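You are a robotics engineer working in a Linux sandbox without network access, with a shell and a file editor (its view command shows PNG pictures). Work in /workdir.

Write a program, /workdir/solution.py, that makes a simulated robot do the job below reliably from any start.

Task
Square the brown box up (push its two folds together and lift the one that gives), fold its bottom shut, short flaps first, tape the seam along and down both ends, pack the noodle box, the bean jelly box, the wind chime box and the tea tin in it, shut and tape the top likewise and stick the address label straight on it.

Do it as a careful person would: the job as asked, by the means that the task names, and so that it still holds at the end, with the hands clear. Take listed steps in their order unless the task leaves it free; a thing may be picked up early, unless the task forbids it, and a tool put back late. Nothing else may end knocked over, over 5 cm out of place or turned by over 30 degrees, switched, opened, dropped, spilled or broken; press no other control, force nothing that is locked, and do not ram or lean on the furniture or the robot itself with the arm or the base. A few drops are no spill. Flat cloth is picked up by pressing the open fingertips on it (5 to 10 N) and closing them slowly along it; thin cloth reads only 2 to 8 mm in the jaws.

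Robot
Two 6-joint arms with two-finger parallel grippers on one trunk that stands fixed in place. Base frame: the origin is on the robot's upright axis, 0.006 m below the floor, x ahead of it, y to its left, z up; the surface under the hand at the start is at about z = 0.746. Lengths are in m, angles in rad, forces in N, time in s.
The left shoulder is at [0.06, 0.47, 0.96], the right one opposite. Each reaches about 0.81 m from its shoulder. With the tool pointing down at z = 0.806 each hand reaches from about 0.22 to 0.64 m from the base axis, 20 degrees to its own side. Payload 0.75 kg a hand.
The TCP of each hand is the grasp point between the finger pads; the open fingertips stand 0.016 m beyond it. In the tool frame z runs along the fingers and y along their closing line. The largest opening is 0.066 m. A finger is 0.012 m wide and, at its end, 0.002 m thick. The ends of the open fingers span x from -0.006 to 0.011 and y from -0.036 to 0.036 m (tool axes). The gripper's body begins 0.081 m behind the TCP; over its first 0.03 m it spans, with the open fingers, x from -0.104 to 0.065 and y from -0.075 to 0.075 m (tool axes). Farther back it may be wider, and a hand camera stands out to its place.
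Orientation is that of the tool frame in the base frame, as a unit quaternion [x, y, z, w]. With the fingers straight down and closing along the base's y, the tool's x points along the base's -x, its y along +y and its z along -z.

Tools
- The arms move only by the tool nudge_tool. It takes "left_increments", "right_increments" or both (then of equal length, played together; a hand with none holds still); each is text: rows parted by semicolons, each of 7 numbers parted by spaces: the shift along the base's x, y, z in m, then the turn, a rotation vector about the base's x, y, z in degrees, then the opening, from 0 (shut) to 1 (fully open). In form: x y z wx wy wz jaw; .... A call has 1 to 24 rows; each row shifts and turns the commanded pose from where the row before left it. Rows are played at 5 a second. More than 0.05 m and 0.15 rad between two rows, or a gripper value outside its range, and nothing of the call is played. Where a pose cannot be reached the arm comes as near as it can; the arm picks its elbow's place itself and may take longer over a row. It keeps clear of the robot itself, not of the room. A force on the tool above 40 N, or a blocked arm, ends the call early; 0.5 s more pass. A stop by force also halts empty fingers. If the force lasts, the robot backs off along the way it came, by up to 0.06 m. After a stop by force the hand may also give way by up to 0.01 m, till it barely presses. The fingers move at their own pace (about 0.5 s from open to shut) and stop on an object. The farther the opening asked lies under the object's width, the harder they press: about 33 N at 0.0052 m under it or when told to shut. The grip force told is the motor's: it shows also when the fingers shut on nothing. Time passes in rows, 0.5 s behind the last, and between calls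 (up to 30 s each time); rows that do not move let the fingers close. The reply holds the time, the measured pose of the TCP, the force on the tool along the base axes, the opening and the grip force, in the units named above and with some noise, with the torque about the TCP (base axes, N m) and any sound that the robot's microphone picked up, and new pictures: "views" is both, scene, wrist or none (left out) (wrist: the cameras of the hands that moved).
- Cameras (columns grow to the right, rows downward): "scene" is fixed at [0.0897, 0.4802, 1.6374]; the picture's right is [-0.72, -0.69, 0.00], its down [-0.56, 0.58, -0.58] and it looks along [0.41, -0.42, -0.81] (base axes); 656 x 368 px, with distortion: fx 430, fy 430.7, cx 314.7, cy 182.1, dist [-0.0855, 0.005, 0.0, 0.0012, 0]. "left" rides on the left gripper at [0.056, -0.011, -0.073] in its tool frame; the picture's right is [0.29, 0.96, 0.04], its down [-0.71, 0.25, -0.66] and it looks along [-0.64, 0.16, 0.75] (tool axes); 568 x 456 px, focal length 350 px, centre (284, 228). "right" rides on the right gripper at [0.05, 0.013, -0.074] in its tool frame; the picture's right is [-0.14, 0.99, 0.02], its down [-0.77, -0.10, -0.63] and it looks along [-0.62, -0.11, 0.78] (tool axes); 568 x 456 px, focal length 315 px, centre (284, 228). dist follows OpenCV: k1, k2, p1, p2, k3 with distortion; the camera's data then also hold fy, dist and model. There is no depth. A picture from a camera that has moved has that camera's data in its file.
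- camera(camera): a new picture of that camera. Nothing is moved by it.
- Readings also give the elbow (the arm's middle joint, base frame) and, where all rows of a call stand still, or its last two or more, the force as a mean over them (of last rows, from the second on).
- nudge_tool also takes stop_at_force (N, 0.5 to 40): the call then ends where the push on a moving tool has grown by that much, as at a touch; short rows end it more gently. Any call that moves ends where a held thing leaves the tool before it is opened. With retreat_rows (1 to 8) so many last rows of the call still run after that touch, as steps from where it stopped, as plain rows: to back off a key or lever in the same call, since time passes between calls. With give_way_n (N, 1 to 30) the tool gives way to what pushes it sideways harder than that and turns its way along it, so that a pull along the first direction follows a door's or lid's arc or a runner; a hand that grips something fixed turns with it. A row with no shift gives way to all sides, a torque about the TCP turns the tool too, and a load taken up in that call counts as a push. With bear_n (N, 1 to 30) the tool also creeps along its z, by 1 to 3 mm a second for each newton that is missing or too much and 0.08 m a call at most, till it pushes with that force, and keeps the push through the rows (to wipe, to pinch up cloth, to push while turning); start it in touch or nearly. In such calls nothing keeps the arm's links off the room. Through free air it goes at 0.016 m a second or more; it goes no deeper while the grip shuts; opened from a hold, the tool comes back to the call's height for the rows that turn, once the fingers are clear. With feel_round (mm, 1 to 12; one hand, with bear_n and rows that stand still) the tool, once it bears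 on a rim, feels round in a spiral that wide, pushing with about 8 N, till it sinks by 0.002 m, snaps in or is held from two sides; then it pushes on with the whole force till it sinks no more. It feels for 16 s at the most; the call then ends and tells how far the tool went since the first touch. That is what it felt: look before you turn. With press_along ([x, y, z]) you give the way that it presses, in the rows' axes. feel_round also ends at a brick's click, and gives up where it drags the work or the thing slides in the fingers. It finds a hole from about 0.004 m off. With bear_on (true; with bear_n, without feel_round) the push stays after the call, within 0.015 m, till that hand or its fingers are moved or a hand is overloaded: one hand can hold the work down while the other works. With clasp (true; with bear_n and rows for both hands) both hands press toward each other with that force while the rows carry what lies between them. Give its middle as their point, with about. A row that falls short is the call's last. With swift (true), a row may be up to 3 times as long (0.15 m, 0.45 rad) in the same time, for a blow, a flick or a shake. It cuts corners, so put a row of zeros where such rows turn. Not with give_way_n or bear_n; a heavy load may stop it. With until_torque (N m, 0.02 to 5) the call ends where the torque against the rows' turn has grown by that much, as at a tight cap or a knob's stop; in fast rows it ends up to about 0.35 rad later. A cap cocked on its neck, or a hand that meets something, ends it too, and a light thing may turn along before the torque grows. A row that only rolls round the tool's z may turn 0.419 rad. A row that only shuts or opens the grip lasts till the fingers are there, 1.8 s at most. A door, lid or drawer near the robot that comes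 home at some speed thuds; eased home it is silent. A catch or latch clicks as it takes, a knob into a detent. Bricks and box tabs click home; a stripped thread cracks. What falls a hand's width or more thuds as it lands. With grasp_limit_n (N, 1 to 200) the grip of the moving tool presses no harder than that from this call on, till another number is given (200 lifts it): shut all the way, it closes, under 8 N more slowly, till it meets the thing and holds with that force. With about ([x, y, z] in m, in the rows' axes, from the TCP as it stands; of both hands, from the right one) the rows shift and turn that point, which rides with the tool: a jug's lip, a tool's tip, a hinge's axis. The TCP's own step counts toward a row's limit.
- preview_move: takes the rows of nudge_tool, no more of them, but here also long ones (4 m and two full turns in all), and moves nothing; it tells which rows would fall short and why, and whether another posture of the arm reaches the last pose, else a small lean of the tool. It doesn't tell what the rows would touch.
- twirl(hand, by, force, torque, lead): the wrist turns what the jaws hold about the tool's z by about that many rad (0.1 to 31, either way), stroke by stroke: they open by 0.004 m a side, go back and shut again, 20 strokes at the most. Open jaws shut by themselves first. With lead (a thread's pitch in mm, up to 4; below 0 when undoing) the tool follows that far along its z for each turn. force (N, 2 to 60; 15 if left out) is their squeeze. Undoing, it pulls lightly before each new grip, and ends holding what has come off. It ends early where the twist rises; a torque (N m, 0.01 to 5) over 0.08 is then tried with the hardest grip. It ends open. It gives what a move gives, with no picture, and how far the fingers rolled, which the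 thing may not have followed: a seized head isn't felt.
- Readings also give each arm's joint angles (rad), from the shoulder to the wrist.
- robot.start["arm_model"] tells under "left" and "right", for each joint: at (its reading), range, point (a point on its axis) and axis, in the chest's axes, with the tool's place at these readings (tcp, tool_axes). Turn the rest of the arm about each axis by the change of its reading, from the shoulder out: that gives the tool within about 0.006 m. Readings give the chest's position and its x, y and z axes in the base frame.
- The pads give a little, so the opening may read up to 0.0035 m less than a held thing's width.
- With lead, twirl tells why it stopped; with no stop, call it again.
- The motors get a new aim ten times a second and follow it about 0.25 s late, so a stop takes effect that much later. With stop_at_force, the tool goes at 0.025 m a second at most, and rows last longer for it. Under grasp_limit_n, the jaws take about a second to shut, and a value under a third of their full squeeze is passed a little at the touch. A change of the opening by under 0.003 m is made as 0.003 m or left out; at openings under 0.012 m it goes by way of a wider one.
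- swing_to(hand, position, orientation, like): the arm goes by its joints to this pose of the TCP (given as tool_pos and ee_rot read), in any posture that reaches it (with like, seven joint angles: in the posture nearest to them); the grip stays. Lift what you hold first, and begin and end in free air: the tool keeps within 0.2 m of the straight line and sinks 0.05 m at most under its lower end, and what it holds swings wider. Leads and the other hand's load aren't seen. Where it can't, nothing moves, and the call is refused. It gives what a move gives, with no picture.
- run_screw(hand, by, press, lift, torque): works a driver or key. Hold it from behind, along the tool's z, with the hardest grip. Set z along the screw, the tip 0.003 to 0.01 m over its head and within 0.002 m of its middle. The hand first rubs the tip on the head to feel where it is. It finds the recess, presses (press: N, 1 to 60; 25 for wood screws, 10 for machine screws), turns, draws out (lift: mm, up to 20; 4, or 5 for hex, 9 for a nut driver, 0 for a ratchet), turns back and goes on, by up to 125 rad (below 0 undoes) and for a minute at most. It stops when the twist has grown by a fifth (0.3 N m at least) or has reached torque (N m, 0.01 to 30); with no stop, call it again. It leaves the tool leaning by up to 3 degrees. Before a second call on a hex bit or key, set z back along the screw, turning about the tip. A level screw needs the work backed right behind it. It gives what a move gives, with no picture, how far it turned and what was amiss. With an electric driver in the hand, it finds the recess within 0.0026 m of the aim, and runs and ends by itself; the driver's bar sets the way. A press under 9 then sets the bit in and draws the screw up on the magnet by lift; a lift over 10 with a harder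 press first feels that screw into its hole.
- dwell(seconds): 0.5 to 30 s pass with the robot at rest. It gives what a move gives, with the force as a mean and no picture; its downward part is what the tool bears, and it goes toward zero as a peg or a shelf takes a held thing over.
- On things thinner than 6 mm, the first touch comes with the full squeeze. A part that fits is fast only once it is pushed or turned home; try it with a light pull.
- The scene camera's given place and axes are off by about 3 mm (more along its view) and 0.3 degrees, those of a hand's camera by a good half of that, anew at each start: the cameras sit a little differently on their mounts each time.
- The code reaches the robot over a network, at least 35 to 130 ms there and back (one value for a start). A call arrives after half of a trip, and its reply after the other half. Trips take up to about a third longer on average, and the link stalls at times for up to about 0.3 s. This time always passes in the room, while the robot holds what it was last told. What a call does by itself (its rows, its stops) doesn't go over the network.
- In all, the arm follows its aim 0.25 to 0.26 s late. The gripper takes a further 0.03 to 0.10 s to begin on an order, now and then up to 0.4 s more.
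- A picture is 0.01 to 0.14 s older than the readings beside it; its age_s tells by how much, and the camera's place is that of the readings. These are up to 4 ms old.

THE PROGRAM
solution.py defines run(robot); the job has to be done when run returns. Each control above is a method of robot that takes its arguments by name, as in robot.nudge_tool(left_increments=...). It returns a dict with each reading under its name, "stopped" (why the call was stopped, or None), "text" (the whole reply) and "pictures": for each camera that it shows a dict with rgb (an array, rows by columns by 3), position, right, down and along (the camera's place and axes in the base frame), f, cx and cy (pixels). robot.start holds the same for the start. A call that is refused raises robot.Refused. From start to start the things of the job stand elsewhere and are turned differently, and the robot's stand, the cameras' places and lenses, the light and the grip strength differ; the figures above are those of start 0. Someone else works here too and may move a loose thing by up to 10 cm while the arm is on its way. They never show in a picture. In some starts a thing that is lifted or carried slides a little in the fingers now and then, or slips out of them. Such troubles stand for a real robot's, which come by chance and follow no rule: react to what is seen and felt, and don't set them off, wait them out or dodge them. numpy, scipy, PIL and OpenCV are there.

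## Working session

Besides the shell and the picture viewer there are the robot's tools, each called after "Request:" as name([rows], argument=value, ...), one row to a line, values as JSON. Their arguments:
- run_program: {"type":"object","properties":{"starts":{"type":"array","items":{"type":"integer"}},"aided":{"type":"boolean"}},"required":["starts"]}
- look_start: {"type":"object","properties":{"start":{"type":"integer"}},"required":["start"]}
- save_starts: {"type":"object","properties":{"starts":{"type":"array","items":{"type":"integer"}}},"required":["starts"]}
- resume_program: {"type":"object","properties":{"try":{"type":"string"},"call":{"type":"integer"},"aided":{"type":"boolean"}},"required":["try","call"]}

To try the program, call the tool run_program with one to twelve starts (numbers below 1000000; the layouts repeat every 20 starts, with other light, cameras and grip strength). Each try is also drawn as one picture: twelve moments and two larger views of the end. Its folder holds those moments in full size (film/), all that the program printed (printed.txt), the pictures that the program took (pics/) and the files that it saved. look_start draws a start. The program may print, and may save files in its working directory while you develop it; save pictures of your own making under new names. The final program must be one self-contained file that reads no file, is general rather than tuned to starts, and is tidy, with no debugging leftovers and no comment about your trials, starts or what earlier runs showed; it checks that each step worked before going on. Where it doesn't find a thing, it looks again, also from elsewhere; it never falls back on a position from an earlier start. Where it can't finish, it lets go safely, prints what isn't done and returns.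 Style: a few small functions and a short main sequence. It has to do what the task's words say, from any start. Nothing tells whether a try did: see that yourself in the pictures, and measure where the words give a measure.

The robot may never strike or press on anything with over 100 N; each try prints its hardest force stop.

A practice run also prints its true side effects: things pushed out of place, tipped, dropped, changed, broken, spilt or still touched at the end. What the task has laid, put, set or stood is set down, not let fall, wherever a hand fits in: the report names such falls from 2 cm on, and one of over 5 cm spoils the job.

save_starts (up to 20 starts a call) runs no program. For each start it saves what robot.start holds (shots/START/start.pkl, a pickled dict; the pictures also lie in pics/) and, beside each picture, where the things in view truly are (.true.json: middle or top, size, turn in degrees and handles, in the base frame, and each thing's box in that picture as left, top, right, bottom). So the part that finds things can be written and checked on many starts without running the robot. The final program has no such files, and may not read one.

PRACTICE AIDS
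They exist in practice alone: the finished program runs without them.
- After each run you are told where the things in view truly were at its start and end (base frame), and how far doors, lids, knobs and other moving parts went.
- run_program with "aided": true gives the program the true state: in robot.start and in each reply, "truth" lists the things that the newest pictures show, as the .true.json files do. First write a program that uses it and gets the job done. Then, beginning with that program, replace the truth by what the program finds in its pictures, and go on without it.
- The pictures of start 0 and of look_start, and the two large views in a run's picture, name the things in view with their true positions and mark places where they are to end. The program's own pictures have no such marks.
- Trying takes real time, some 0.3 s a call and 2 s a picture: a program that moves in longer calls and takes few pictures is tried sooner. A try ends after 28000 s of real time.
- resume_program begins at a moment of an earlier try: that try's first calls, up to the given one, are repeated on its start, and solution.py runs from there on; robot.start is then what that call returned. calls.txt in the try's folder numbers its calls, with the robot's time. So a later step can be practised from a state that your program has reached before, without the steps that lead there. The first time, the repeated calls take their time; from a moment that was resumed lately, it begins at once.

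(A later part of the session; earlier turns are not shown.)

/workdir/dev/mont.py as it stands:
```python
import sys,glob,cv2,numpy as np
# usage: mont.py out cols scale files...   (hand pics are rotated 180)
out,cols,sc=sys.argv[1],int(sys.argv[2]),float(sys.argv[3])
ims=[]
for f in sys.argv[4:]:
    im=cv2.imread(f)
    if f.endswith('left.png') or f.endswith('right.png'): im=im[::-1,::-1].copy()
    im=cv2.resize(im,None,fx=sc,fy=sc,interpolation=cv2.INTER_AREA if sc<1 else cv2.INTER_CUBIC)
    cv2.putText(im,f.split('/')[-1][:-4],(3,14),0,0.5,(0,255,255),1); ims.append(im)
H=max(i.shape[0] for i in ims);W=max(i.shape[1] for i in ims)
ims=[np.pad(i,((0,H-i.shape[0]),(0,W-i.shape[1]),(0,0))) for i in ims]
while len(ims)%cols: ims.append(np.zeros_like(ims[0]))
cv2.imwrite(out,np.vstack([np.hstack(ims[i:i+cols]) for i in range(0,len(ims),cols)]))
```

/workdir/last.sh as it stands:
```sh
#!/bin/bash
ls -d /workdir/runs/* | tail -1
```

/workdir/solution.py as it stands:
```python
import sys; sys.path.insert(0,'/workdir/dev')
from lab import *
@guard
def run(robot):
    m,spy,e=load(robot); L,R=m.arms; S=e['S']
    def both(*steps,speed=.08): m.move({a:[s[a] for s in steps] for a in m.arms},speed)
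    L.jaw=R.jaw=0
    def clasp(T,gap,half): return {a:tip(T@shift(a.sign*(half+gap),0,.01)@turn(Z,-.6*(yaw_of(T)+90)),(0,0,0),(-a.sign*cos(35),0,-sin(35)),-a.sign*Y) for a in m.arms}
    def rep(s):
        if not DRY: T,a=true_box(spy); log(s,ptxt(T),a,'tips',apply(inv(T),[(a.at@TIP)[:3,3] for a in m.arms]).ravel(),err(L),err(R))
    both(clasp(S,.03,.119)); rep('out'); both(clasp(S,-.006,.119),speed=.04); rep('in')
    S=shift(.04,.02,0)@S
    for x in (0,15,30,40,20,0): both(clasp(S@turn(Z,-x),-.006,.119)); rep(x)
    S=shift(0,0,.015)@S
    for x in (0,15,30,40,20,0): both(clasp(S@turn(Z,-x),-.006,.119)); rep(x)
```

Request:
resume_program(try="027_start7", call=70, aided=true)

```text
start 7: the program ran to its end; ended at 123 s after 28 calls; force stops 0; side effects: gift box back is still touched; picture: runs/031_start7/film.png
truly, at the start (base frame, m): brown box middle [0.408, 0.0, 0.734], turned -92.0 degrees; noodle box middle [0.359, 0.19, 0.747], turned -71.0 degrees; brown box inside top [0.363, 0.002, 0.815], turned -92.0 degrees; bean jelly box middle [0.491, 0.348, 0.746], turned 104.0 degrees; wind chime box middle [0.297, 0.438, 0.758], turned -158.0 degrees; tea tin middle [0.269, -0.338, 0.766], turned -99.0 degrees; address label middle [0.567, 0.223, 0.807], turned -92.0 degrees; brown box back wall middle [0.401, -0.16, 0.743], turned to 178.0 degrees (shut 90.0, open 0.0); brown box back top flap middle [0.493, -0.164, 0.743], turned to 0.0 degrees (shut 90.0, open 0.0); brown box back bottom flap middle [0.31, -0.156, 0.743], turned to 0.0 degrees (shut 90.0, open 0.0); brown box left wall middle [0.409, 0.035, 0.74], turned to 2.0 degrees (shut 90.0, open 0.0); brown box front top flap middle [0.499, -0.004, 0.734],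 turned to 0.0 degrees (shut 90.0, open 0.0); brown box front bottom flap middle [0.317, 0.003, 0.734], turned to 0.0 degrees (shut 90.0, open 0.0); brown box left top flap middle [0.497, 0.031, 0.74], turned to 0.0 degrees (shut 90.0, open 0.0); brown box left bottom flap middle [0.322, 0.038, 0.74], turned to 0.0 degrees (shut 90.0, open 0.0); red tape gun middle [0.432, -0.417, 0.761], turned -4.0 degrees
truly, at the end (base frame, m): brown box middle [0.283, 0.003, 0.863], turned -74.0 degrees; noodle box middle [0.36, 0.189, 0.747], turned -71.0 degrees; brown box inside top [0.362, 0.025, 0.908], turned -74.0 degrees; bean jelly box middle [0.491, 0.348, 0.746], turned 104.0 degrees; wind chime box middle [0.297, 0.438, 0.758], turned -158.0 degrees; tea tin middle [0.269, -0.338, 0.766], turned -99.0 degrees; address label middle [0.567, 0.223, 0.807], turned -92.0 degrees; brown box right wall middle [0.396, -0.114, 0.863], turned to 71.0 degrees (shut 90.0, open 0.0); brown box right bottom flap middle [0.396, -0.113, 0.951], turned to 0.5 degrees (shut 90.0, open 0.0); brown box left wall middle [0.334, 0.111, 0.863], turned to 71.0 degrees (shut 90.0, open 0.0); brown box left bottom flap middle [0.334, 0.111, 0.951], turned to -0.0 degrees (shut 90.0, open 0.0); brown box back wall middle [0.447, -0.005, 0.863], turned to 109.0 degrees (shut 90.0, open 0.0); brown box back bottom flap middle [0.447, -0.005, 0.955], turned to 0.1 degrees (shut 90.0, open 0.0); brown box right top flap middle [0.396, -0.114, 0.776], turned to 0.0 degrees (shut 90.0, open 0.0); brown box left top flap middle [0.334, 0.111, 0.776], turned to -0.0 degrees (shut 90.0, open 0.0); brown box back top flap middle [0.447, -0.005, 0.772], turned to 0.1 degrees (shut 90.0, open 0.0)
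truly, parts that move: brown box back wall turns from 90 (shut) to 0 (open) degrees: 178 at the start, 89 to 178 on the way, 109 at the end; brown box back top flap turns from 90 (shut) to 0 (open) degrees: 0 at the start, 0 to 0.2 on the way, 0.1 at the end; brown box back bottom flap turns from 90 (shut) to 0 (open) degrees: 0 at the start, 0 to 0.1 on the way, 0.1 at the end; brown box left wall turns from 90 (shut) to 0 (open) degrees: 2 at the start, 2 to 91 on the way, 71 at the end; brown box front top flap turns from 90 (shut) to 0 (open) degrees: 0 at the start, 0 to 0 on the way, 0 at the end; brown box front bottom flap turns from 90 (shut) to 0 (open) degrees: 0 at the start, 0 to 0 on the way, 0 at the end; brown box left top flap turns from 90 (shut) to 0 (open) degrees: 0 at the start, 0 to 0 on the way, -0 at the end; brown box left bottom flap turns from 90 (shut) to 0 (open) degrees: 0 at the start, 0 to 0 on the way, -0 at the end
```

```bash
cd /workdir && cat $(./last.sh)/log.txt
```

```text
loaded /workdir/ckpt/101.4_1.3962_1.0755.pkl 101.4_1.3965_1.0751
out [ 0.385 -0.042  0.863] yaw -91.5 up [0. 0. 1.] 91.0 tips [-0.149  0.001  0.009  0.149  0.001  0.009] [ 0.7 -0.1 -1.4] [ 1.4  0.4 -1. ]
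in [ 0.385 -0.044  0.863] yaw -91.9 up [-0.  0.  1.] 90.93333333333334 tips [-0.123  0.001  0.007  0.119  0.006  0.005] [ 2.7  7.6 -3.3] [ 4.4 -8.  -4.7]
0 [ 0.385 -0.024  0.863] yaw -91.8 up [-0.  0.  1.] 90.90000000000002 tips [-0.124  0.042  0.007  0.119  0.047  0.006] [ 2.8  6.6 -3.2] [ 6.2 -9.6 -3.5]
15 [ 0.397 -0.012  0.863] yaw -106.1 up [-0.  0.  1.] 90.90000000000002 tips [-0.124  0.033  0.007  0.118  0.035  0.004] [ 6.5 10.  -2.7] [ 5.  -5.7 -6. ]
30 [ 0.4   -0.005  0.863] yaw -102.5 up [0. 0. 1.] 71.0 tips [-0.101  0.065  0.01   0.117 -0.006  0.008] [ 1.6  4.3 -0. ] [ 3.1 -0.6 -1.8]
40 [ 0.404 -0.007  0.863] yaw -103.7 up [0. 0. 1.] 69.6 tips [-0.092  0.077  0.012  0.109 -0.026  0.009] [0.9 1.6 1.8] [ 2.   0.1 -0.5]
20 [ 0.385 -0.001  0.863] yaw -95.3 up [0. 0. 1.] 68.6 tips [-0.092  0.075  0.008  0.126  0.011  0.007] [ 1.7  0.1 -2. ] [-0.3 -1.1 -2.4]
0 [ 0.37  -0.01   0.863] yaw -80.0 up [0. 0. 1.] 68.1 tips [-0.09   0.076  0.008  0.132  0.03   0.009] [ 0.9  0.8 -2.4] [-0.4 -0.6 -1.3]
0 [ 0.369 -0.011  0.863] yaw -79.8 up [0. 0. 1.] 68.1 tips [-0.091  0.076  0.021  0.132  0.031  0.021] [-0.5  0.5 -4. ] [ 0.3 -1.3 -3.5]
15 [ 0.381 -0.013  0.863] yaw -80.2 up [0. 0. 1.] 67.8 tips [-0.087  0.09   0.023  0.118 -0.006  0.024] [-1.8  0.3 -1.6] [ 2.3 -0.8 -0.9]
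30 [ 0.381 -0.006  0.863] yaw -80.8 up [ 0. -0.  1.] 70.8 tips [-0.065  0.113  0.025  0.109 -0.03   0.023] [-1.7  0.5  0.2] [ 2.7 -0.8 -1.4]
40 [0.383 0.002 0.863] yaw -80.3 up [0. 0. 1.] 71.0 tips [-0.041  0.126  0.026  0.102 -0.049  0.023] [0.1 1.4 0.9] [ 1.8 -0.1 -1.6]
20 [0.383 0.003 0.863] yaw -80.3 up [0. 0. 1.] 71.0 tips [-0.067  0.095  0.022  0.128 -0.021  0.022] [-1.2  0.3 -2.5] [ 0.2 -0.1 -2.6]
0 [ 0.365 -0.001  0.863] yaw -74.2 up [0. 0. 1.] 71.0 tips [-0.072  0.086  0.024  0.144  0.018  0.022] [ 0.5  0.1 -1. ] [-0.8 -0.3 -2.7]
```

```bash
cd /workdir && ls -la . src dev ckpt
```

```text
.:
total 56
drwxr-xr-x 10 agent agent 4096 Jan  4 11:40 .
drwxr-xr-x 22 root  root  4096 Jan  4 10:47 ..
drwxr-xr-x  2 agent agent 4096 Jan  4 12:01 ckpt
drwxr-xr-x  3 agent agent 4096 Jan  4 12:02 dev
-rwxr-xr-x  1 agent agent   44 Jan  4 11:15 last.sh
drwxr-xr-x  2 agent agent 4096 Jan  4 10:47 pics
drwxr-xr-x 33 agent agent 4096 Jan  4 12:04 runs
drwxr-xr-x 22 agent agent 4096 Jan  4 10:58 shots
-rwxr-xr-x  1 agent agent  205 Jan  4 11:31 show.sh
-rw-r--r--  1 agent agent  846 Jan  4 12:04 solution.py
drwxr-xr-x  2 agent agent 4096 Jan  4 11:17 src
drwxr-xr-x  3 agent agent 4096 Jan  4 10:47 start0
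drwxr-xr-x  3 agent agent 4096 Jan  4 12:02 tmp

ckpt:
total 264
drwxr-xr-x  2 agent agent  4096 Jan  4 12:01 .
drwxr-xr-x 10 agent agent  4096 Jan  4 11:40 ..
-rw-r--r--  1 agent agent 11268 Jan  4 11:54 101.4_1.3962_1.0755.pkl
-rw-r--r--  1 agent agent 12048 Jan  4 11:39 111.3_1.3177_1.3707.pkl
-rw-r--r--  1 agent agent 11311 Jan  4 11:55 111.3_1.3443_1.2094.pkl
-rw-r--r--  1 agent agent 12046 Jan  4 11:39 118.8_1.2969_1.2247.pkl
-rw-r--r--  1 agent agent 10976 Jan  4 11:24 18.9_1.3535_0.9682.pkl
-rw-r--r--  1 agent agent 11290 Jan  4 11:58 181.6_1.4055_1.1594.pkl
-rw-r--r--  1 agent agent 11256 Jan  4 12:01 186.3_1.4053_1.1594.pkl
-rw-r--r--  1 agent agent 11175 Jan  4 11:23 19.3_1.3514_0.9685.pkl
-rw-r--r--  1 agent agent 11218 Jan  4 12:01 196.5_1.3019_1.2239.pkl
-rw-r--r--  1 agent agent 11193 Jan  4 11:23 26.3_1.3153_1.1302.pkl
-rw-r--r--  1 agent agent 11052 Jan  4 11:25 26.4_1.3286_1.1209.pkl
-rw-r--r--  1 agent agent 10974 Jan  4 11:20 27.4_1.3118_1.1535.pkl
-rw-r--r--  1 agent agent 10468 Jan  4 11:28 54.5_1.7845_0.7988.pkl
-rw-r--r--  1 agent agent 11083 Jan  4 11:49 66.3_1.2990_1.0844.pkl
-rw-r--r--  1 agent agent 11884 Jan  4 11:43 76.5_1.3294_1.3116.pkl
-rw-r--r--  1 agent agent 12002 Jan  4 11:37 77.5_1.3107_1.2039.pkl
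-rw-r--r--  1 agent agent 11995 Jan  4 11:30 80.5_1.7846_1.3472.pkl
-rw-r--r--  1 agent agent 11988 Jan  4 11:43 83.4_1.3295_1.2004.pkl
-rw-r--r--  1 agent agent 11267 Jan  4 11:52 85.7_1.3500_1.0402.pkl
-rw-r--r--  1 agent agent 12060 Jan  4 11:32 96.1_1.2917_1.1848.pkl
-rw-r--r--  1 agent agent 11134 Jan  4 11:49 96.5_1.3747_0.9993.pkl
-rw-r--r--  1 agent agent   710 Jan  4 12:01 index.txt

dev:
total 56
drwxr-xr-x  3 agent agent 4096 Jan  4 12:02 .
drwxr-xr-x 10 agent agent 4096 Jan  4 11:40 ..
drwxr-xr-x  2 agent agent 4096 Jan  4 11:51 __pycache__
-rw-r--r--  1 agent agent 2345 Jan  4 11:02 base.py
-rw-r--r--  1 agent agent 2102 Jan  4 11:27 dry.py
-rw-r--r--  1 agent agent 2011 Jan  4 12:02 exp_fold.py
-rw-r--r--  1 agent agent 1079 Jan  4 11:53 exp_letdown.py
-rw-r--r--  1 agent agent 1538 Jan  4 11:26 exp_square.py
-rw-r--r--  1 agent agent 1413 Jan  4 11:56 exp_stand.py
-rw-r--r--  1 agent agent 6444 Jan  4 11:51 lab.py
-rw-r--r--  1 agent agent  753 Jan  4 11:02 mont.py
-rw-r--r--  1 agent agent 1475 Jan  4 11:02 mot0.py
-rw-r--r--  1 agent agent 1489 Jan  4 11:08 vis0.py

src:
total 28
drwxr-xr-x  2 agent agent 4096 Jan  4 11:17 .
drwxr-xr-x 10 agent agent 4096 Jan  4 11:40 ..
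-rw-r--r--  1 agent agent 1992 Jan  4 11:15 a_geom.py
-rw-r--r--  1 agent agent 8311 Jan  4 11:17 b_arm.py
-rw-r--r--  1 agent agent 2611 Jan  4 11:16 c_view.py
```

```bash
cd /workdir && cat src/a_geom.py src/b_arm.py src/c_view.py
```

```text
import itertools

import cv2
import numpy as np
from scipy.ndimage import gaussian_filter1d
from scipy.optimize import least_squares
from scipy.spatial.transform import Rotation

# ---------------------------------------------------------------- geometry

X, Y, Z = np.eye(3)


class Trouble(Exception):
    """A step did not work."""


def vec(*values):
    return np.array(values, float)


def norm(v):
    return float(np.linalg.norm(v))


def unit(v):
    return np.asarray(v, float) / norm(v)


def rot(rotation_vector):
    return cv2.Rodrigues(np.asarray(rotation_vector, float))[0]


def rotvec(R):
    return Rotation.from_matrix(R[:3, :3]).as_rotvec()


def pose(p=(0, 0, 0), R=np.eye(3)):
    T = np.eye(4)
    T[:3, :3], T[:3, 3] = R, p
    return T


def shift(*p):
    return pose(np.ravel(p))


def turn(axis, degrees, about=(0, 0, 0)):
    R = rot(unit(axis) * np.radians(degrees))
    return pose(about - R @ np.asarray(about, float), R)


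def flat(x, y, z, yaw):
    """The pose of a thing that lies level, turned by yaw degrees."""
    return shift(x, y, z) @ turn(Z, yaw)


def yaw_of(T):
    return float(np.degrees(np.arctan2(T[1, 0], T[0, 0])))


def wrap(degrees, period=360):
    return (degrees + period / 2) % period - period / 2


def inv(T):
    return pose(-T[:3, :3].T @ T[:3, 3], T[:3, :3].T)


def apply(T, points):
    return np.asarray(points, float) @ T[:3, :3].T + T[:3, 3]


def pointing(p, z, y):
    """The pose at p with its z axis along z and its y axis as near to y as can be."""
    z = unit(z)
    x = unit(np.cross(y, z))
    return pose(p, np.column_stack([x, np.cross(z, x), z]))


def blend(A, B, t):
    return pose(A[:3, 3] * (1 - t) + B[:3, 3] * t, rot(rotvec(B @ inv(A)) * t) @ A[:3, :3])


def apart(A, B):
    """Distance and angle between two poses."""
    return norm(A[:3, 3] - B[:3, 3]), norm(rotvec(B @ inv(A)))


def sin(degrees):
    return np.sin(np.radians(degrees))


def cos(degrees):
    return np.cos(np.radians(degrees))


# ---------------------------------------------------------------- arms

UPPER_ARM, FOREARM, HAND, CRANK = 0.3059, 0.300, 0.200, 0.1965
JOINT_LOW = vec(-3.0, -1.78, 0.06, -3.0, -1.8, -3.0)
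JOINT_HIGH = vec(3.0, 1.19, 3.05, 3.0, 2.15, 3.0)
FRICTION = vec(0.002, 0.016, 0.005, 0.002, 0.003, 0.003)
FULL_OPENING = 0.066
TIP = shift(0.003, 0, 0.016)


class Arm:
    """Kinematics and state of one arm. Joint angles are the true ones unless named otherwise."""

    def __init__(self, name, start):
        self.name = name
        self.sign = -1.0 if name == "left" else 1.0
        self.shoulder = np.add(start["chest position"], start["arm_model"][name]["point"][1])
        self.offset = np.zeros(6)  # true joint angles less their readings
        self.trim = np.zeros(6)  # lasting difference between reading and command
        self.lead = np.zeros(6)  # how far the command runs ahead to overcome friction
        self.jaw = 1.0
        self.read(start)
        self.goal = self.q
        self.command = self.fk(self.reading)

    def read(self, reply):
        self.reading = np.delete(reply[self.name + "_joint angles"], 2)
        self.width = reply[self.name + "_gripper_width"]
        self.force = vec(*reply[self.name + "_contact_force"])

    @property
    def q(self):
        return self.reading + self.offset

    @property
    def at(self):
        """Where the tool is."""
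        return self.fk(self.q)

    @property
    def aim(self):
        """Where the tool was last sent."""
        return self.fk(self.goal)

    def links(self, q):
        """Elbow, wrist and tool pose."""
        base = rot(Z * self.sign * q[0])
        elbow = self.shoulder + (base @ rot(Y * (q[1] + CRANK)))[:, 2] * UPPER_ARM
        fore = base @ rot(Y * (q[1] + q[2]))
        wrist = elbow + fore[:, 2] * FOREARM
        R = fore @ rot(Z * self.sign * q[3]) @ rot(Y * q[4]) @ rot(Z * self.sign * q[5])
        return elbow, wrist, pose(wrist + R[:, 2] * HAND, R)

    def fk(self, q):
        return self.links(q)[2]

    def postures(self, T):
        """All joint angles that put the tool at T."""
        w = T[:3, 3] - T[:3, 2] * HAND - self.shoulder
        d = norm(w)
        if not 0.12 < d < UPPER_ARM + FOREARM - 0.006:
            return []
        yaw, lean = np.arctan2(w[1], w[0]), np.arctan2(np.hypot(w[0], w[1]), w[2])
        upper = lean - np.arccos((UPPER_ARM ** 2 + d * d - FOREARM ** 2) / (2 * UPPER_ARM * d)) - CRANK
        fore = lean + np.arccos((FOREARM ** 2 + d * d - UPPER_ARM ** 2) / (2 * FOREARM * d))
        M = (rot(Z * yaw) @ rot(Y * fore)).T @ T[:3, :3]
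        both = [vec(self.sign * yaw, upper, fore - upper, self.sign * np.arctan2(k * M[1, 2], k * M[0, 2]),
                    k * np.arccos(np.clip(M[2, 2], -1, 1)), self.sign * np.arctan2(k * M[2, 1], -k * M[2, 0]))
                for k in (1, -1)]
        return [q for q in both if np.all(JOINT_LOW < q - self.offset) and np.all(q - self.offset < JOINT_HIGH)]

    def ik(self, T, near):
        found = self.postures(T)
        if not found:
            raise Trouble(f"the {self.name} hand cannot reach {T[:3, 3].round(3)}")
        return min(found, key=lambda q: np.abs(q - near).sum())

    def sag(self, q):
        """How far the joints give under the arm's own weight."""
        elbow, wrist, T = self.links(q)
        out = rot(Z * self.sign * q[0]) @ X
        hand, fore = T[:3, 3] - wrist, unit(wrist - elbow)
        pitch_axis = T[:3, :3] @ rot(-Z * self.sign * q[5]) @ Y
        a, b, c = (elbow - self.shoulder) @ out, (wrist - elbow) @ out, hand @ out
        return vec(0, 0.088 * a + 0.03 * b + 0.025 * c - 0.005, 0.023 * b,
                   -0.044 * self.sign * np.cross(fore, hand)[2], -0.018 * np.cross(pitch_axis, hand)[2], 0)

    def step_to(self, q):
        """Make q the goal and return the command that brings the arm there."""
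        self.lead = np.clip(self.lead + 4 * (q - self.goal), -FRICTION, FRICTION)
        self.goal = q
        return self.fk(q - self.offset + self.lead - self.sag(q) - self.trim)


def row_text(A, B, jaw):
    return " ".join(f"{v:.6f}" for v in (*(B - A)[:3, 3], *np.degrees(rotvec(B @ inv(A))), jaw))


class Motion:
    """Moves both arms."""

    def __init__(self, robot, start):
        self.robot = robot
        self.left, self.right = self.arms = Arm("left", start), Arm("right", start)
        self.reply = start

    def other(self, arm):
        return self.right if arm is self.left else self.left

    def take(self, reply):
        self.reply = reply
        for arm in self.arms:
            arm.read(reply)

    def swing(self, arm, q):
        """Go to q through free air; this also makes the commanded pose known."""
        T = arm.step_to(q)
        self.take(self.robot.swing_to(hand=arm.name, position=T[:3, 3].tolist(),
                                      orientation=Rotation.from_matrix(T[:3, :3]).as_quat().tolist(),
                                      like=np.insert(q - arm.offset, 2, 0).tolist()))
        arm.command = T

    def play(self, paths, **options):
        """Follow joint paths of equal length, one for each arm that moves."""
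        rows = {arm: [] for arm in paths}
        for step in zip(*paths.values()):
            targets = {arm: arm.step_to(q) for arm, q in zip(paths, step)}
            parts = max(int(max(vec(*apart(arm.command, T)) / (0.048, 0.145))) + 1 for arm, T in targets.items())
            for arm, T in targets.items():
                way = [blend(arm.command, T, k / parts) for k in range(parts + 1)]
                rows[arm] += [row_text(A, B, arm.jaw) for A, B in zip(way, way[1:])]
                arm.command = T
        count = len(next(iter(rows.values())))
        for chunk in np.array_split(np.arange(count), (count + 23) // 24):
            texts = {arm.name + "_increments": ";".join(rows[arm][k] for k in chunk) for arm in paths}
            self.take(self.robot.nudge_tool(**texts, **options))
            if self.reply["stopped"] or "short" in self.reply["text"]:
                raise Trouble(f"a move was cut short: {self.reply['stopped']}")

    def plan(self, ways, speed=0.12, start=None):
        """Joint paths along straight lines through the given poses, the arms keeping in step."""
        paths = {arm: [(start or {}).get(arm, arm.goal)] for arm in ways}
        for targets in zip(*ways.values()):
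            legs = {arm: (arm.fk(paths[arm][-1]), T) for arm, T in zip(ways, targets)}
            parts = max(int(max(vec(*apart(*leg)) / (speed / 5, min(speed * 1.2, 0.13)))) + 1 for leg in legs.values())
            for arm, leg in legs.items():
                for k in range(parts):
                    q = arm.ik(blend(*leg, (k + 1) / parts), paths[arm][-1])
                    if np.abs(q - paths[arm][-1]).max() > 0.6:
                        raise Trouble(f"the {arm.name} wrist would flip")
                    paths[arm].append(q)
        return {arm: path[1:] for arm, path in paths.items()}

    def move(self, ways, speed=0.12):
        self.play(self.plan(ways, speed))

    def go(self, arm, *way, speed=0.12):
        self.move({arm: way}, speed)

    def by_joints(self, goals, speed=0.2):
        parts = 1
        for arm, q in goals.items():
            way = [arm.fk(k) for k in np.linspace(arm.goal, q, 9)]
            longest = np.max([apart(A, B) for A, B in zip(way, way[1:])], axis=0) * 8
            parts = max(parts, *(longest / (speed / 5, 0.14)), np.abs(q - arm.goal).max() / 0.2)
        self.play({arm: np.linspace(arm.goal, q, int(parts) + 2)[1:] for arm, q in goals.items()})

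    def settle(self, *arms):
        """In free air, take out what is left between goal and reading."""
        for _ in range(3):
            off = [arm for arm in arms if max(vec(*apart(arm.at, arm.aim)) / (0.0015, 0.008)) > 1]
            if not off:
                return
            for arm in off:
                error = arm.q - arm.goal
                arm.trim = arm.trim + 0.8 * error
                arm.lead = np.clip(arm.lead - 4 * error, -FRICTION, FRICTION)
            self.play({arm: [arm.goal] for arm in off})

    def set_jaw(self, arm, width, force=None, rows=1):
        arm.jaw = float(np.clip(width / FULL_OPENING, 0, 1))
        self.play({arm: [arm.goal] * rows}, **({"grasp_limit_n": force} if force else {}))


# ---------------------------------------------------------------- pictures


class View:
    """A picture with its camera. For a hand camera the pose follows the arm's calibration."""

    def __init__(self, picture, arm=None):
        self.rgb = np.asarray(picture["rgb"]).astype(np.float32)
        self.height, self.width = self.rgb.shape[:2]
        self.f = vec(picture["f"], picture.get("fy", picture["f"]))
        self.c = vec(picture["cx"], picture["cy"]) - 0.5
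        self.dist = np.array(picture.get("dist", np.zeros(5)), float)
        self.T = camera_pose(picture)
        self.arm = arm
        if arm:
            self.reading = arm.ik(self.T @ inv(arm.camera), arm.reading) if arm.postures(self.T @ inv(arm.camera)) else arm.reading
            self.opening = arm.width
            self.update()

    def update(self):
        self.T = self.arm.fk(self.reading + self.arm.offset) @ self.arm.camera

    def project(self, points, T=None):
        v = apply(inv(self.T if T is None else T), points)
        depth = np.maximum(v[..., 2], 1e-3)
        x, y = v[..., 0] / depth, v[..., 1] / depth
        k1, k2, p1, p2, k3 = self.dist
        r2 = np.minimum(x * x + y * y, 2.0)
        gain = 1 + r2 * (k1 + r2 * (k2 + r2 * k3))
        return np.stack([x * gain + 2 * p1 * x * y + p2 * (r2 + 2 * x * x),
                         y * gain + p1 * (r2 + 2 * y * y) + 2 * p2 * x * y], -1) * self.f + self.c

    def rays(self, pixels):
        K = np.array([[self.f[0], 0, self.c[0]], [0, self.f[1], self.c[1]], [0, 0, 1]])
        xy = cv2.undistortPoints(np.asarray(pixels, float).reshape(-1, 1, 2), K, self.dist).reshape(-1, 2)
        return np.c_[xy, np.ones(len(xy))] @ self.T[:3, :3].T

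    def on_level(self, pixels, z):
        rays = self.rays(pixels)
        return self.T[:3, 3] + rays * (z - self.T[2, 3]) / rays[:, 2:]

    def sample(self, pixels, image=None):
        """Values at a grid of pixels, NaN outside the picture."""
        grid = np.clip(pixels, -9, 9999).astype(np.float32)
        return cv2.remap(self.rgb if image is None else image, grid[..., 0], grid[..., 1], cv2.INTER_LINEAR,
                         borderValue=(np.nan,) * 3)


def camera_pose(picture):
    axes = np.column_stack([picture["right"], picture["down"], picture["along"]])
    return pose(picture["position"], Rotation.from_matrix(axes).as_matrix())


def camera_mount(name, reply):
    """The hand camera's pose in the tool frame."""
    tool = pose(reply[name + "_tool_pos"], Rotation.from_quat(reply[name + "_ee_rot"]).as_matrix())
    return inv(tool) @ camera_pose(reply["pictures"][name])
```

```bash
cd /workdir && cat dev/lab.py dev/dry.py show.sh last.sh; cat ckpt/index.txt
```

```text
"""Development helpers: loads src/*.py into this namespace, logs, truth."""
import glob, pickle, sys, traceback
for _f in sorted(glob.glob('/workdir/src/*.py')):
    exec(compile(open(_f).read(), _f, 'exec'))
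np.set_printoptions(precision=3, suppress=True, linewidth=200)
_log = None; DRY = False
def log(*a):
    global _log
    if _log is None: _log = open('log.txt', 'a')
    print(*a, file=_log, flush=True)
STD = ('clock','left_','right_','chest','left joints','right joints')
class Spy:
    """Counts calls and logs anything unusual in replies."""
    def __init__(s, robot, n=0): s._r = robot; s.n = n; s.start = robot.start; s.Refused = robot.Refused; s.truth = {}
    def __getattr__(s, name):
        def call(**kw):
            s.n += 1
            r = getattr(s._r, name)(**kw)
            extra = [l for l in r['text'].split('\n') if not l.startswith(STD) and l != 'taken']
            if extra: log('  #', s.n, name, extra)
            if r['pictures'] and 'truth' in r: s.fresh = {t['name']: t for t in r['truth']}; s.truth.update(s.fresh)
            return r
        return call
def box_state(spy, cams=('scene',)):
    T = {}
    for c in cams: spy.camera(camera=c); T.update(spy.fresh)
    s = ' '.join(''.join(w[0] for w in n.split()[2:]) + '=%.0f' % t['now'] for n, t in sorted(T.items(), key=lambda k: k[0].split()[::-1]) if 'now' in t)
    b = T.get('brown box'); i = T.get('brown box inside')
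    return f"[{spy.n}] {s} | " + (f"{b['centre']} {b['yaw']} {b['tilt']}" if b else '') + (f" in {i['top']} {i['yaw']}" if i else '')
def err(arm): return ((arm.at - arm.aim)[:3, 3] * 1000).round(1)
def ortho(v, T, xr, yr, res=0.0004, grid=0.02):
    """Picture resampled on the xy plane of pose T, x to the right and y up, with a grid."""
    xs = np.arange(*xr, res); ys = np.arange(*yr, res)[::-1]
    G = np.stack([*np.meshgrid(xs, ys), np.zeros((len(ys), len(xs)))], -1)
    im = np.nan_to_num(v.sample(v.project(apply(T, G)))).astype(np.uint8)[..., ::-1].copy()
    if grid:
        o = im.copy()
        for g in np.arange(np.ceil(xr[0]/grid), xr[1]/grid) * grid:
            c = int((g - xr[0]) / res); cv2.line(o, (c, 0), (c, len(ys)), (0, 255, 0) if abs(g) > 1e-6 else (0, 0, 255))
        for g in np.arange(np.ceil(yr[0]/grid), yr[1]/grid) * grid:
            r = int((ys[0] - g) / res); cv2.line(o, (0, r), (len(xs), r), (0, 255, 0) if abs(g) > 1e-6 else (0, 0, 255))
        im = cv2.addWeighted(im, 0.7, o, 0.3, 0)
        for g in np.arange(np.ceil(xr[0]/grid), xr[1]/grid) * grid: cv2.putText(im, '%d' % round(g*1000), (int((g - xr[0]) / res) + 1, 10), 0, 0.35, (0, 0, 255))
        for g in np.arange(np.ceil(yr[0]/grid), yr[1]/grid) * grid: cv2.putText(im, '%d' % round(g*1000), (1, int((ys[0] - g) / res) - 1), 0, 0.35, (0, 0, 255))
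    return im
import os
def save(m, name, **extra):
    """Checkpoint: resume with resume_program(try, call=n)."""
    if DRY: return
    spy = m.robot; m.take(spy.dwell(seconds=0.5)); m.robot = None
    print(name, os.path.basename(os.getcwd()), spy.n, key(m.reply), file=open('/workdir/ckpt/index.txt', 'a'))
    os.makedirs('/workdir/ckpt', exist_ok=True)
    pickle.dump((m, spy.n, spy.truth, extra), open('/workdir/ckpt/%s.pkl' % key(m.reply), 'wb')); m.robot = spy
    log('CKPT', name, os.path.basename(os.getcwd()), 'call', spy.n, 't', m.reply['clock'])
def key(r): return '%.1f_%.4f_%.4f' % (r['clock'], sum(r['left_tool_pos']), sum(r['right_tool_pos']))
def load(robot):
    k = vec(*map(float, key(robot.start).split('_')))
    f = min(glob.glob('/workdir/ckpt/*.pkl'), key=lambda f: norm((vec(*map(float, os.path.basename(f)[:-4].split('_'))) - k) * (0.001, 1, 1)))
    m, n, truth, extra = pickle.load(open(f, 'rb')); m.robot = Spy(robot, n); m.robot.truth = truth
    if key(robot.start) != os.path.basename(f)[:-4]: log('loaded', f, key(robot.start))
    m.take(robot.start)
    return m, m.robot, extra
def guard(f):
    def run(robot):
        try: f(robot)
        except Exception: log(''.join(traceback.format_exc().splitlines(True)[-7:]))
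    return run
def tip(B,p,z,y): return B@pointing(p,z,y)@inv(TIP)
def boot7(robot):
    spy=Spy(robot); m=Motion(spy,robot.start); L,R=m.arms
    L.offset=vec(-0.2,-0.1,0.1,0,0.6,-1.1)*0.03; R.offset=vec(0.1,0.1,-0.1,0,-0.3,1.2)*0.03
    for a in m.arms: a.camera=camera_mount(a.name,robot.start); m.swing(a,vec(0.3,-0.3,1.9,0,1.4,0.3))
    return m,spy
def cam_at(arm,target,direction,dist,right):
    """tool pose whose camera looks at target; `right` = picture's right"""
    z=unit(direction); y=unit(np.cross(z,right))
    return pointing(np.asarray(target)-z*dist,z,y)@inv(arm.camera)
def snap(m,arm):
    r=m.robot.camera(camera=arm.name); return View(r['pictures'][arm.name],arm)
def thing(spy,name):
    t=spy.truth.get(name,{}); return {k:t[k] for k in ('centre','yaw','tilt','handles','size') if k in t}
ROLLER0=vec(.1415,-.0505,.029)
def true_gun_in_hand(spy,R):
    """tool pose in the gun frame"""
    spy.camera(camera='right'); t=spy.truth['red tape gun']; c,h=apply(inv(R.at),[t['centre'],t['handles'][0]])
    x=unit((c-h)*(1,0,1)); T=pose((c[0],0.017,c[2]),np.column_stack([x,Y,np.cross(x,Y)]))@shift(0,0,-.029)
    return inv(T)
def true_flat(spy,name,cam='scene'):
    spy.camera(camera=cam); t=spy.truth[name]; return flat(*t['centre'][:2],t['foot_top_z'][0],t['yaw'])
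def true_box(spy,cams=('scene',)):
    """frame: x left->right wall, y front->back, z toward the bottom flaps; returns T, a"""
    T={}
    for c in cams: spy.camera(camera=c); T.update(spy.fresh)
    walls={k:T['brown box %s wall'%k] for k in ('left','right','back') if 'brown box %s wall'%k in T}
    a=np.mean([180-w['now'] if k=='back' else w['now'] for k,w in walls.items()]) if walls else 90
    s=vec(cos(a),sin(a),0); n=vec(sin(a),-cos(a),0)
    mid={'front':-.08*s-.002*Y,'back':.08*s+.002*Y,'left':-.115*X-.002*n,'right':.115*X+.002*n}
    P=[(mid['front'],T['brown box']['centre'])] if 'brown box' in T else []
    P+=[(mid[k],w['centre']) for k,w in walls.items()]
    for k in mid:
        for e,sg in (('bottom',1),('top',-1)):
            f=T.get(f'brown box {k} {e} flap')
            if f: P.append((mid[k]+sg*Z*(.0505 if k in('front','back') else .0465),f['pivot']))
    A,Bm=np.array(P).transpose(1,0,2); Rm=Rotation.align_vectors(Bm-Bm.mean(0),A-A.mean(0))[0].as_matrix()
    return pose(Bm.mean(0)-Rm@A.mean(0),Rm),a
def ptxt(T): return f"{T[:3,3].round(3)} yaw {yaw_of(T):.1f} up {T[2,:3].round(2)}"
"""Kinematics-only dry run of solution.py: python3 dev/dry.py START | ckptfile"""
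import sys,os,pickle,copy; sys.path.insert(0,'/workdir/dev'); sys.path.insert(0,'/workdir')
os.makedirs('/workdir/tmp/dry',exist_ok=True); arg=sys.argv[1]; os.chdir('/workdir/tmp/dry'); open('log.txt','w')
import lab; from lab import *
lab.DRY=True
class Fake:
    class Refused(Exception): pass
    def __init__(s,start): s.start=start; s.state=dict(start); s.arms={n:Arm(n,start) for n in('left','right')}; s.t=0
    def out(s,pics={}): return dict(s.state,pictures=pics,text='taken',stopped=None,truth=[],clock=s.t)
    def put(s,a,near):
        q=a.ik(a.command,near); a.reading=q; q=q+a.sag(q); s.state[a.name+'_joint angles']=np.insert(q,2,0)
    def swing_to(s,hand,position,orientation,like):
        a=s.arms[hand]; a.command=pose(position,Rotation.from_quat(orientation).as_matrix()); s.put(a,np.delete(like,2)); s.t+=2; return s.out()
    def nudge_tool(s,**k):
        for n,a in s.arms.items():
            rows=[r for r in k.get(n+'_increments','').split(';') if r]
            for r in rows:
                v=vec(*r.split()); a.command=pose(a.command[:3,3]+v[:3],rot(np.radians(v[3:6]))@a.command[:3,:3]); s.put(a,a.reading); s.state[n+'_gripper_width']=v[6]*.066
            if rows: N=len(rows)
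        s.t+=N/5+.6; return s.out()
    def dwell(s,seconds): s.t+=seconds; return s.out()
    def camera(s,camera): return s.out({camera:s.start['pictures'][camera]})
if arg.isdigit(): f=Fake(pickle.load(open(f'/workdir/shots/{arg}/start.pkl','rb')))
else:
    f=Fake(pickle.load(open('/workdir/shots/7/start.pkl','rb')))
    name=[l.split()[-1] for l in open('/workdir/ckpt/index.txt') if l.split()[0]==arg][-1]
    m=pickle.load(open('/workdir/ckpt/'+name+'.pkl','rb'))[0]; f.start=dict(m.reply,pictures=f.start['pictures']); f.state=dict(m.reply)
    for a in m.arms: f.arms[a.name].command=a.command; f.arms[a.name].reading=a.reading
import solution; solution.run(f)
txt=open('log.txt').read()
print(txt if len(sys.argv)>2 else txt[txt.find('  File'):] if '  File' in txt else 'dry ok', 't=%.0f'%f.t)
#!/bin/bash
# show.sh cols scale pattern [last n]
cd /workdir; R=$(./last.sh); cat $R/log.txt; rm -f tmp/a.png; python3 dev/mont.py tmp/a.png $1 $2 $(ls $R/pics/*$3.png | grep -v /000_ | tail -n ${4:-99})
#!/bin/bash
ls -d /workdir/runs/* | tail -1
above 014_start7 49 54.5_1.7845_0.7988
gun 015_start7 70 80.5_1.7846_1.3472
taped 016_start7 83 96.1_1.2917_1.1848
taped 020_start7 64 77.5_1.3107_1.2039
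gun2 021_start7 89 111.3_1.3177_1.3707
taped 021_start7 96 118.8_1.2969_1.2247
gun2 023_start7 61 76.5_1.3294_1.3116
taped 023_start7 68 83.4_1.3295_1.2004
a135 012_start7 28 26.4_1.3286_1.1209
a60 012_start7 15 18.9_1.3535_0.9682
stand130 025_start7 37 66.3_1.2990_1.0844
stand 025_start7 54 96.5_1.3747_0.9993
tube 026_start7 56 85.7_1.3500_1.0402
stand 027_start7 70 101.4_1.3962_1.0755
short90 027_start7 78 111.3_1.3443_1.2094
turned 028_start7 108 181.6_1.4055_1.1594
turned 029_start7 113 186.3_1.4053_1.1594
long 029_start7 126 196.5_1.3019_1.2239
```

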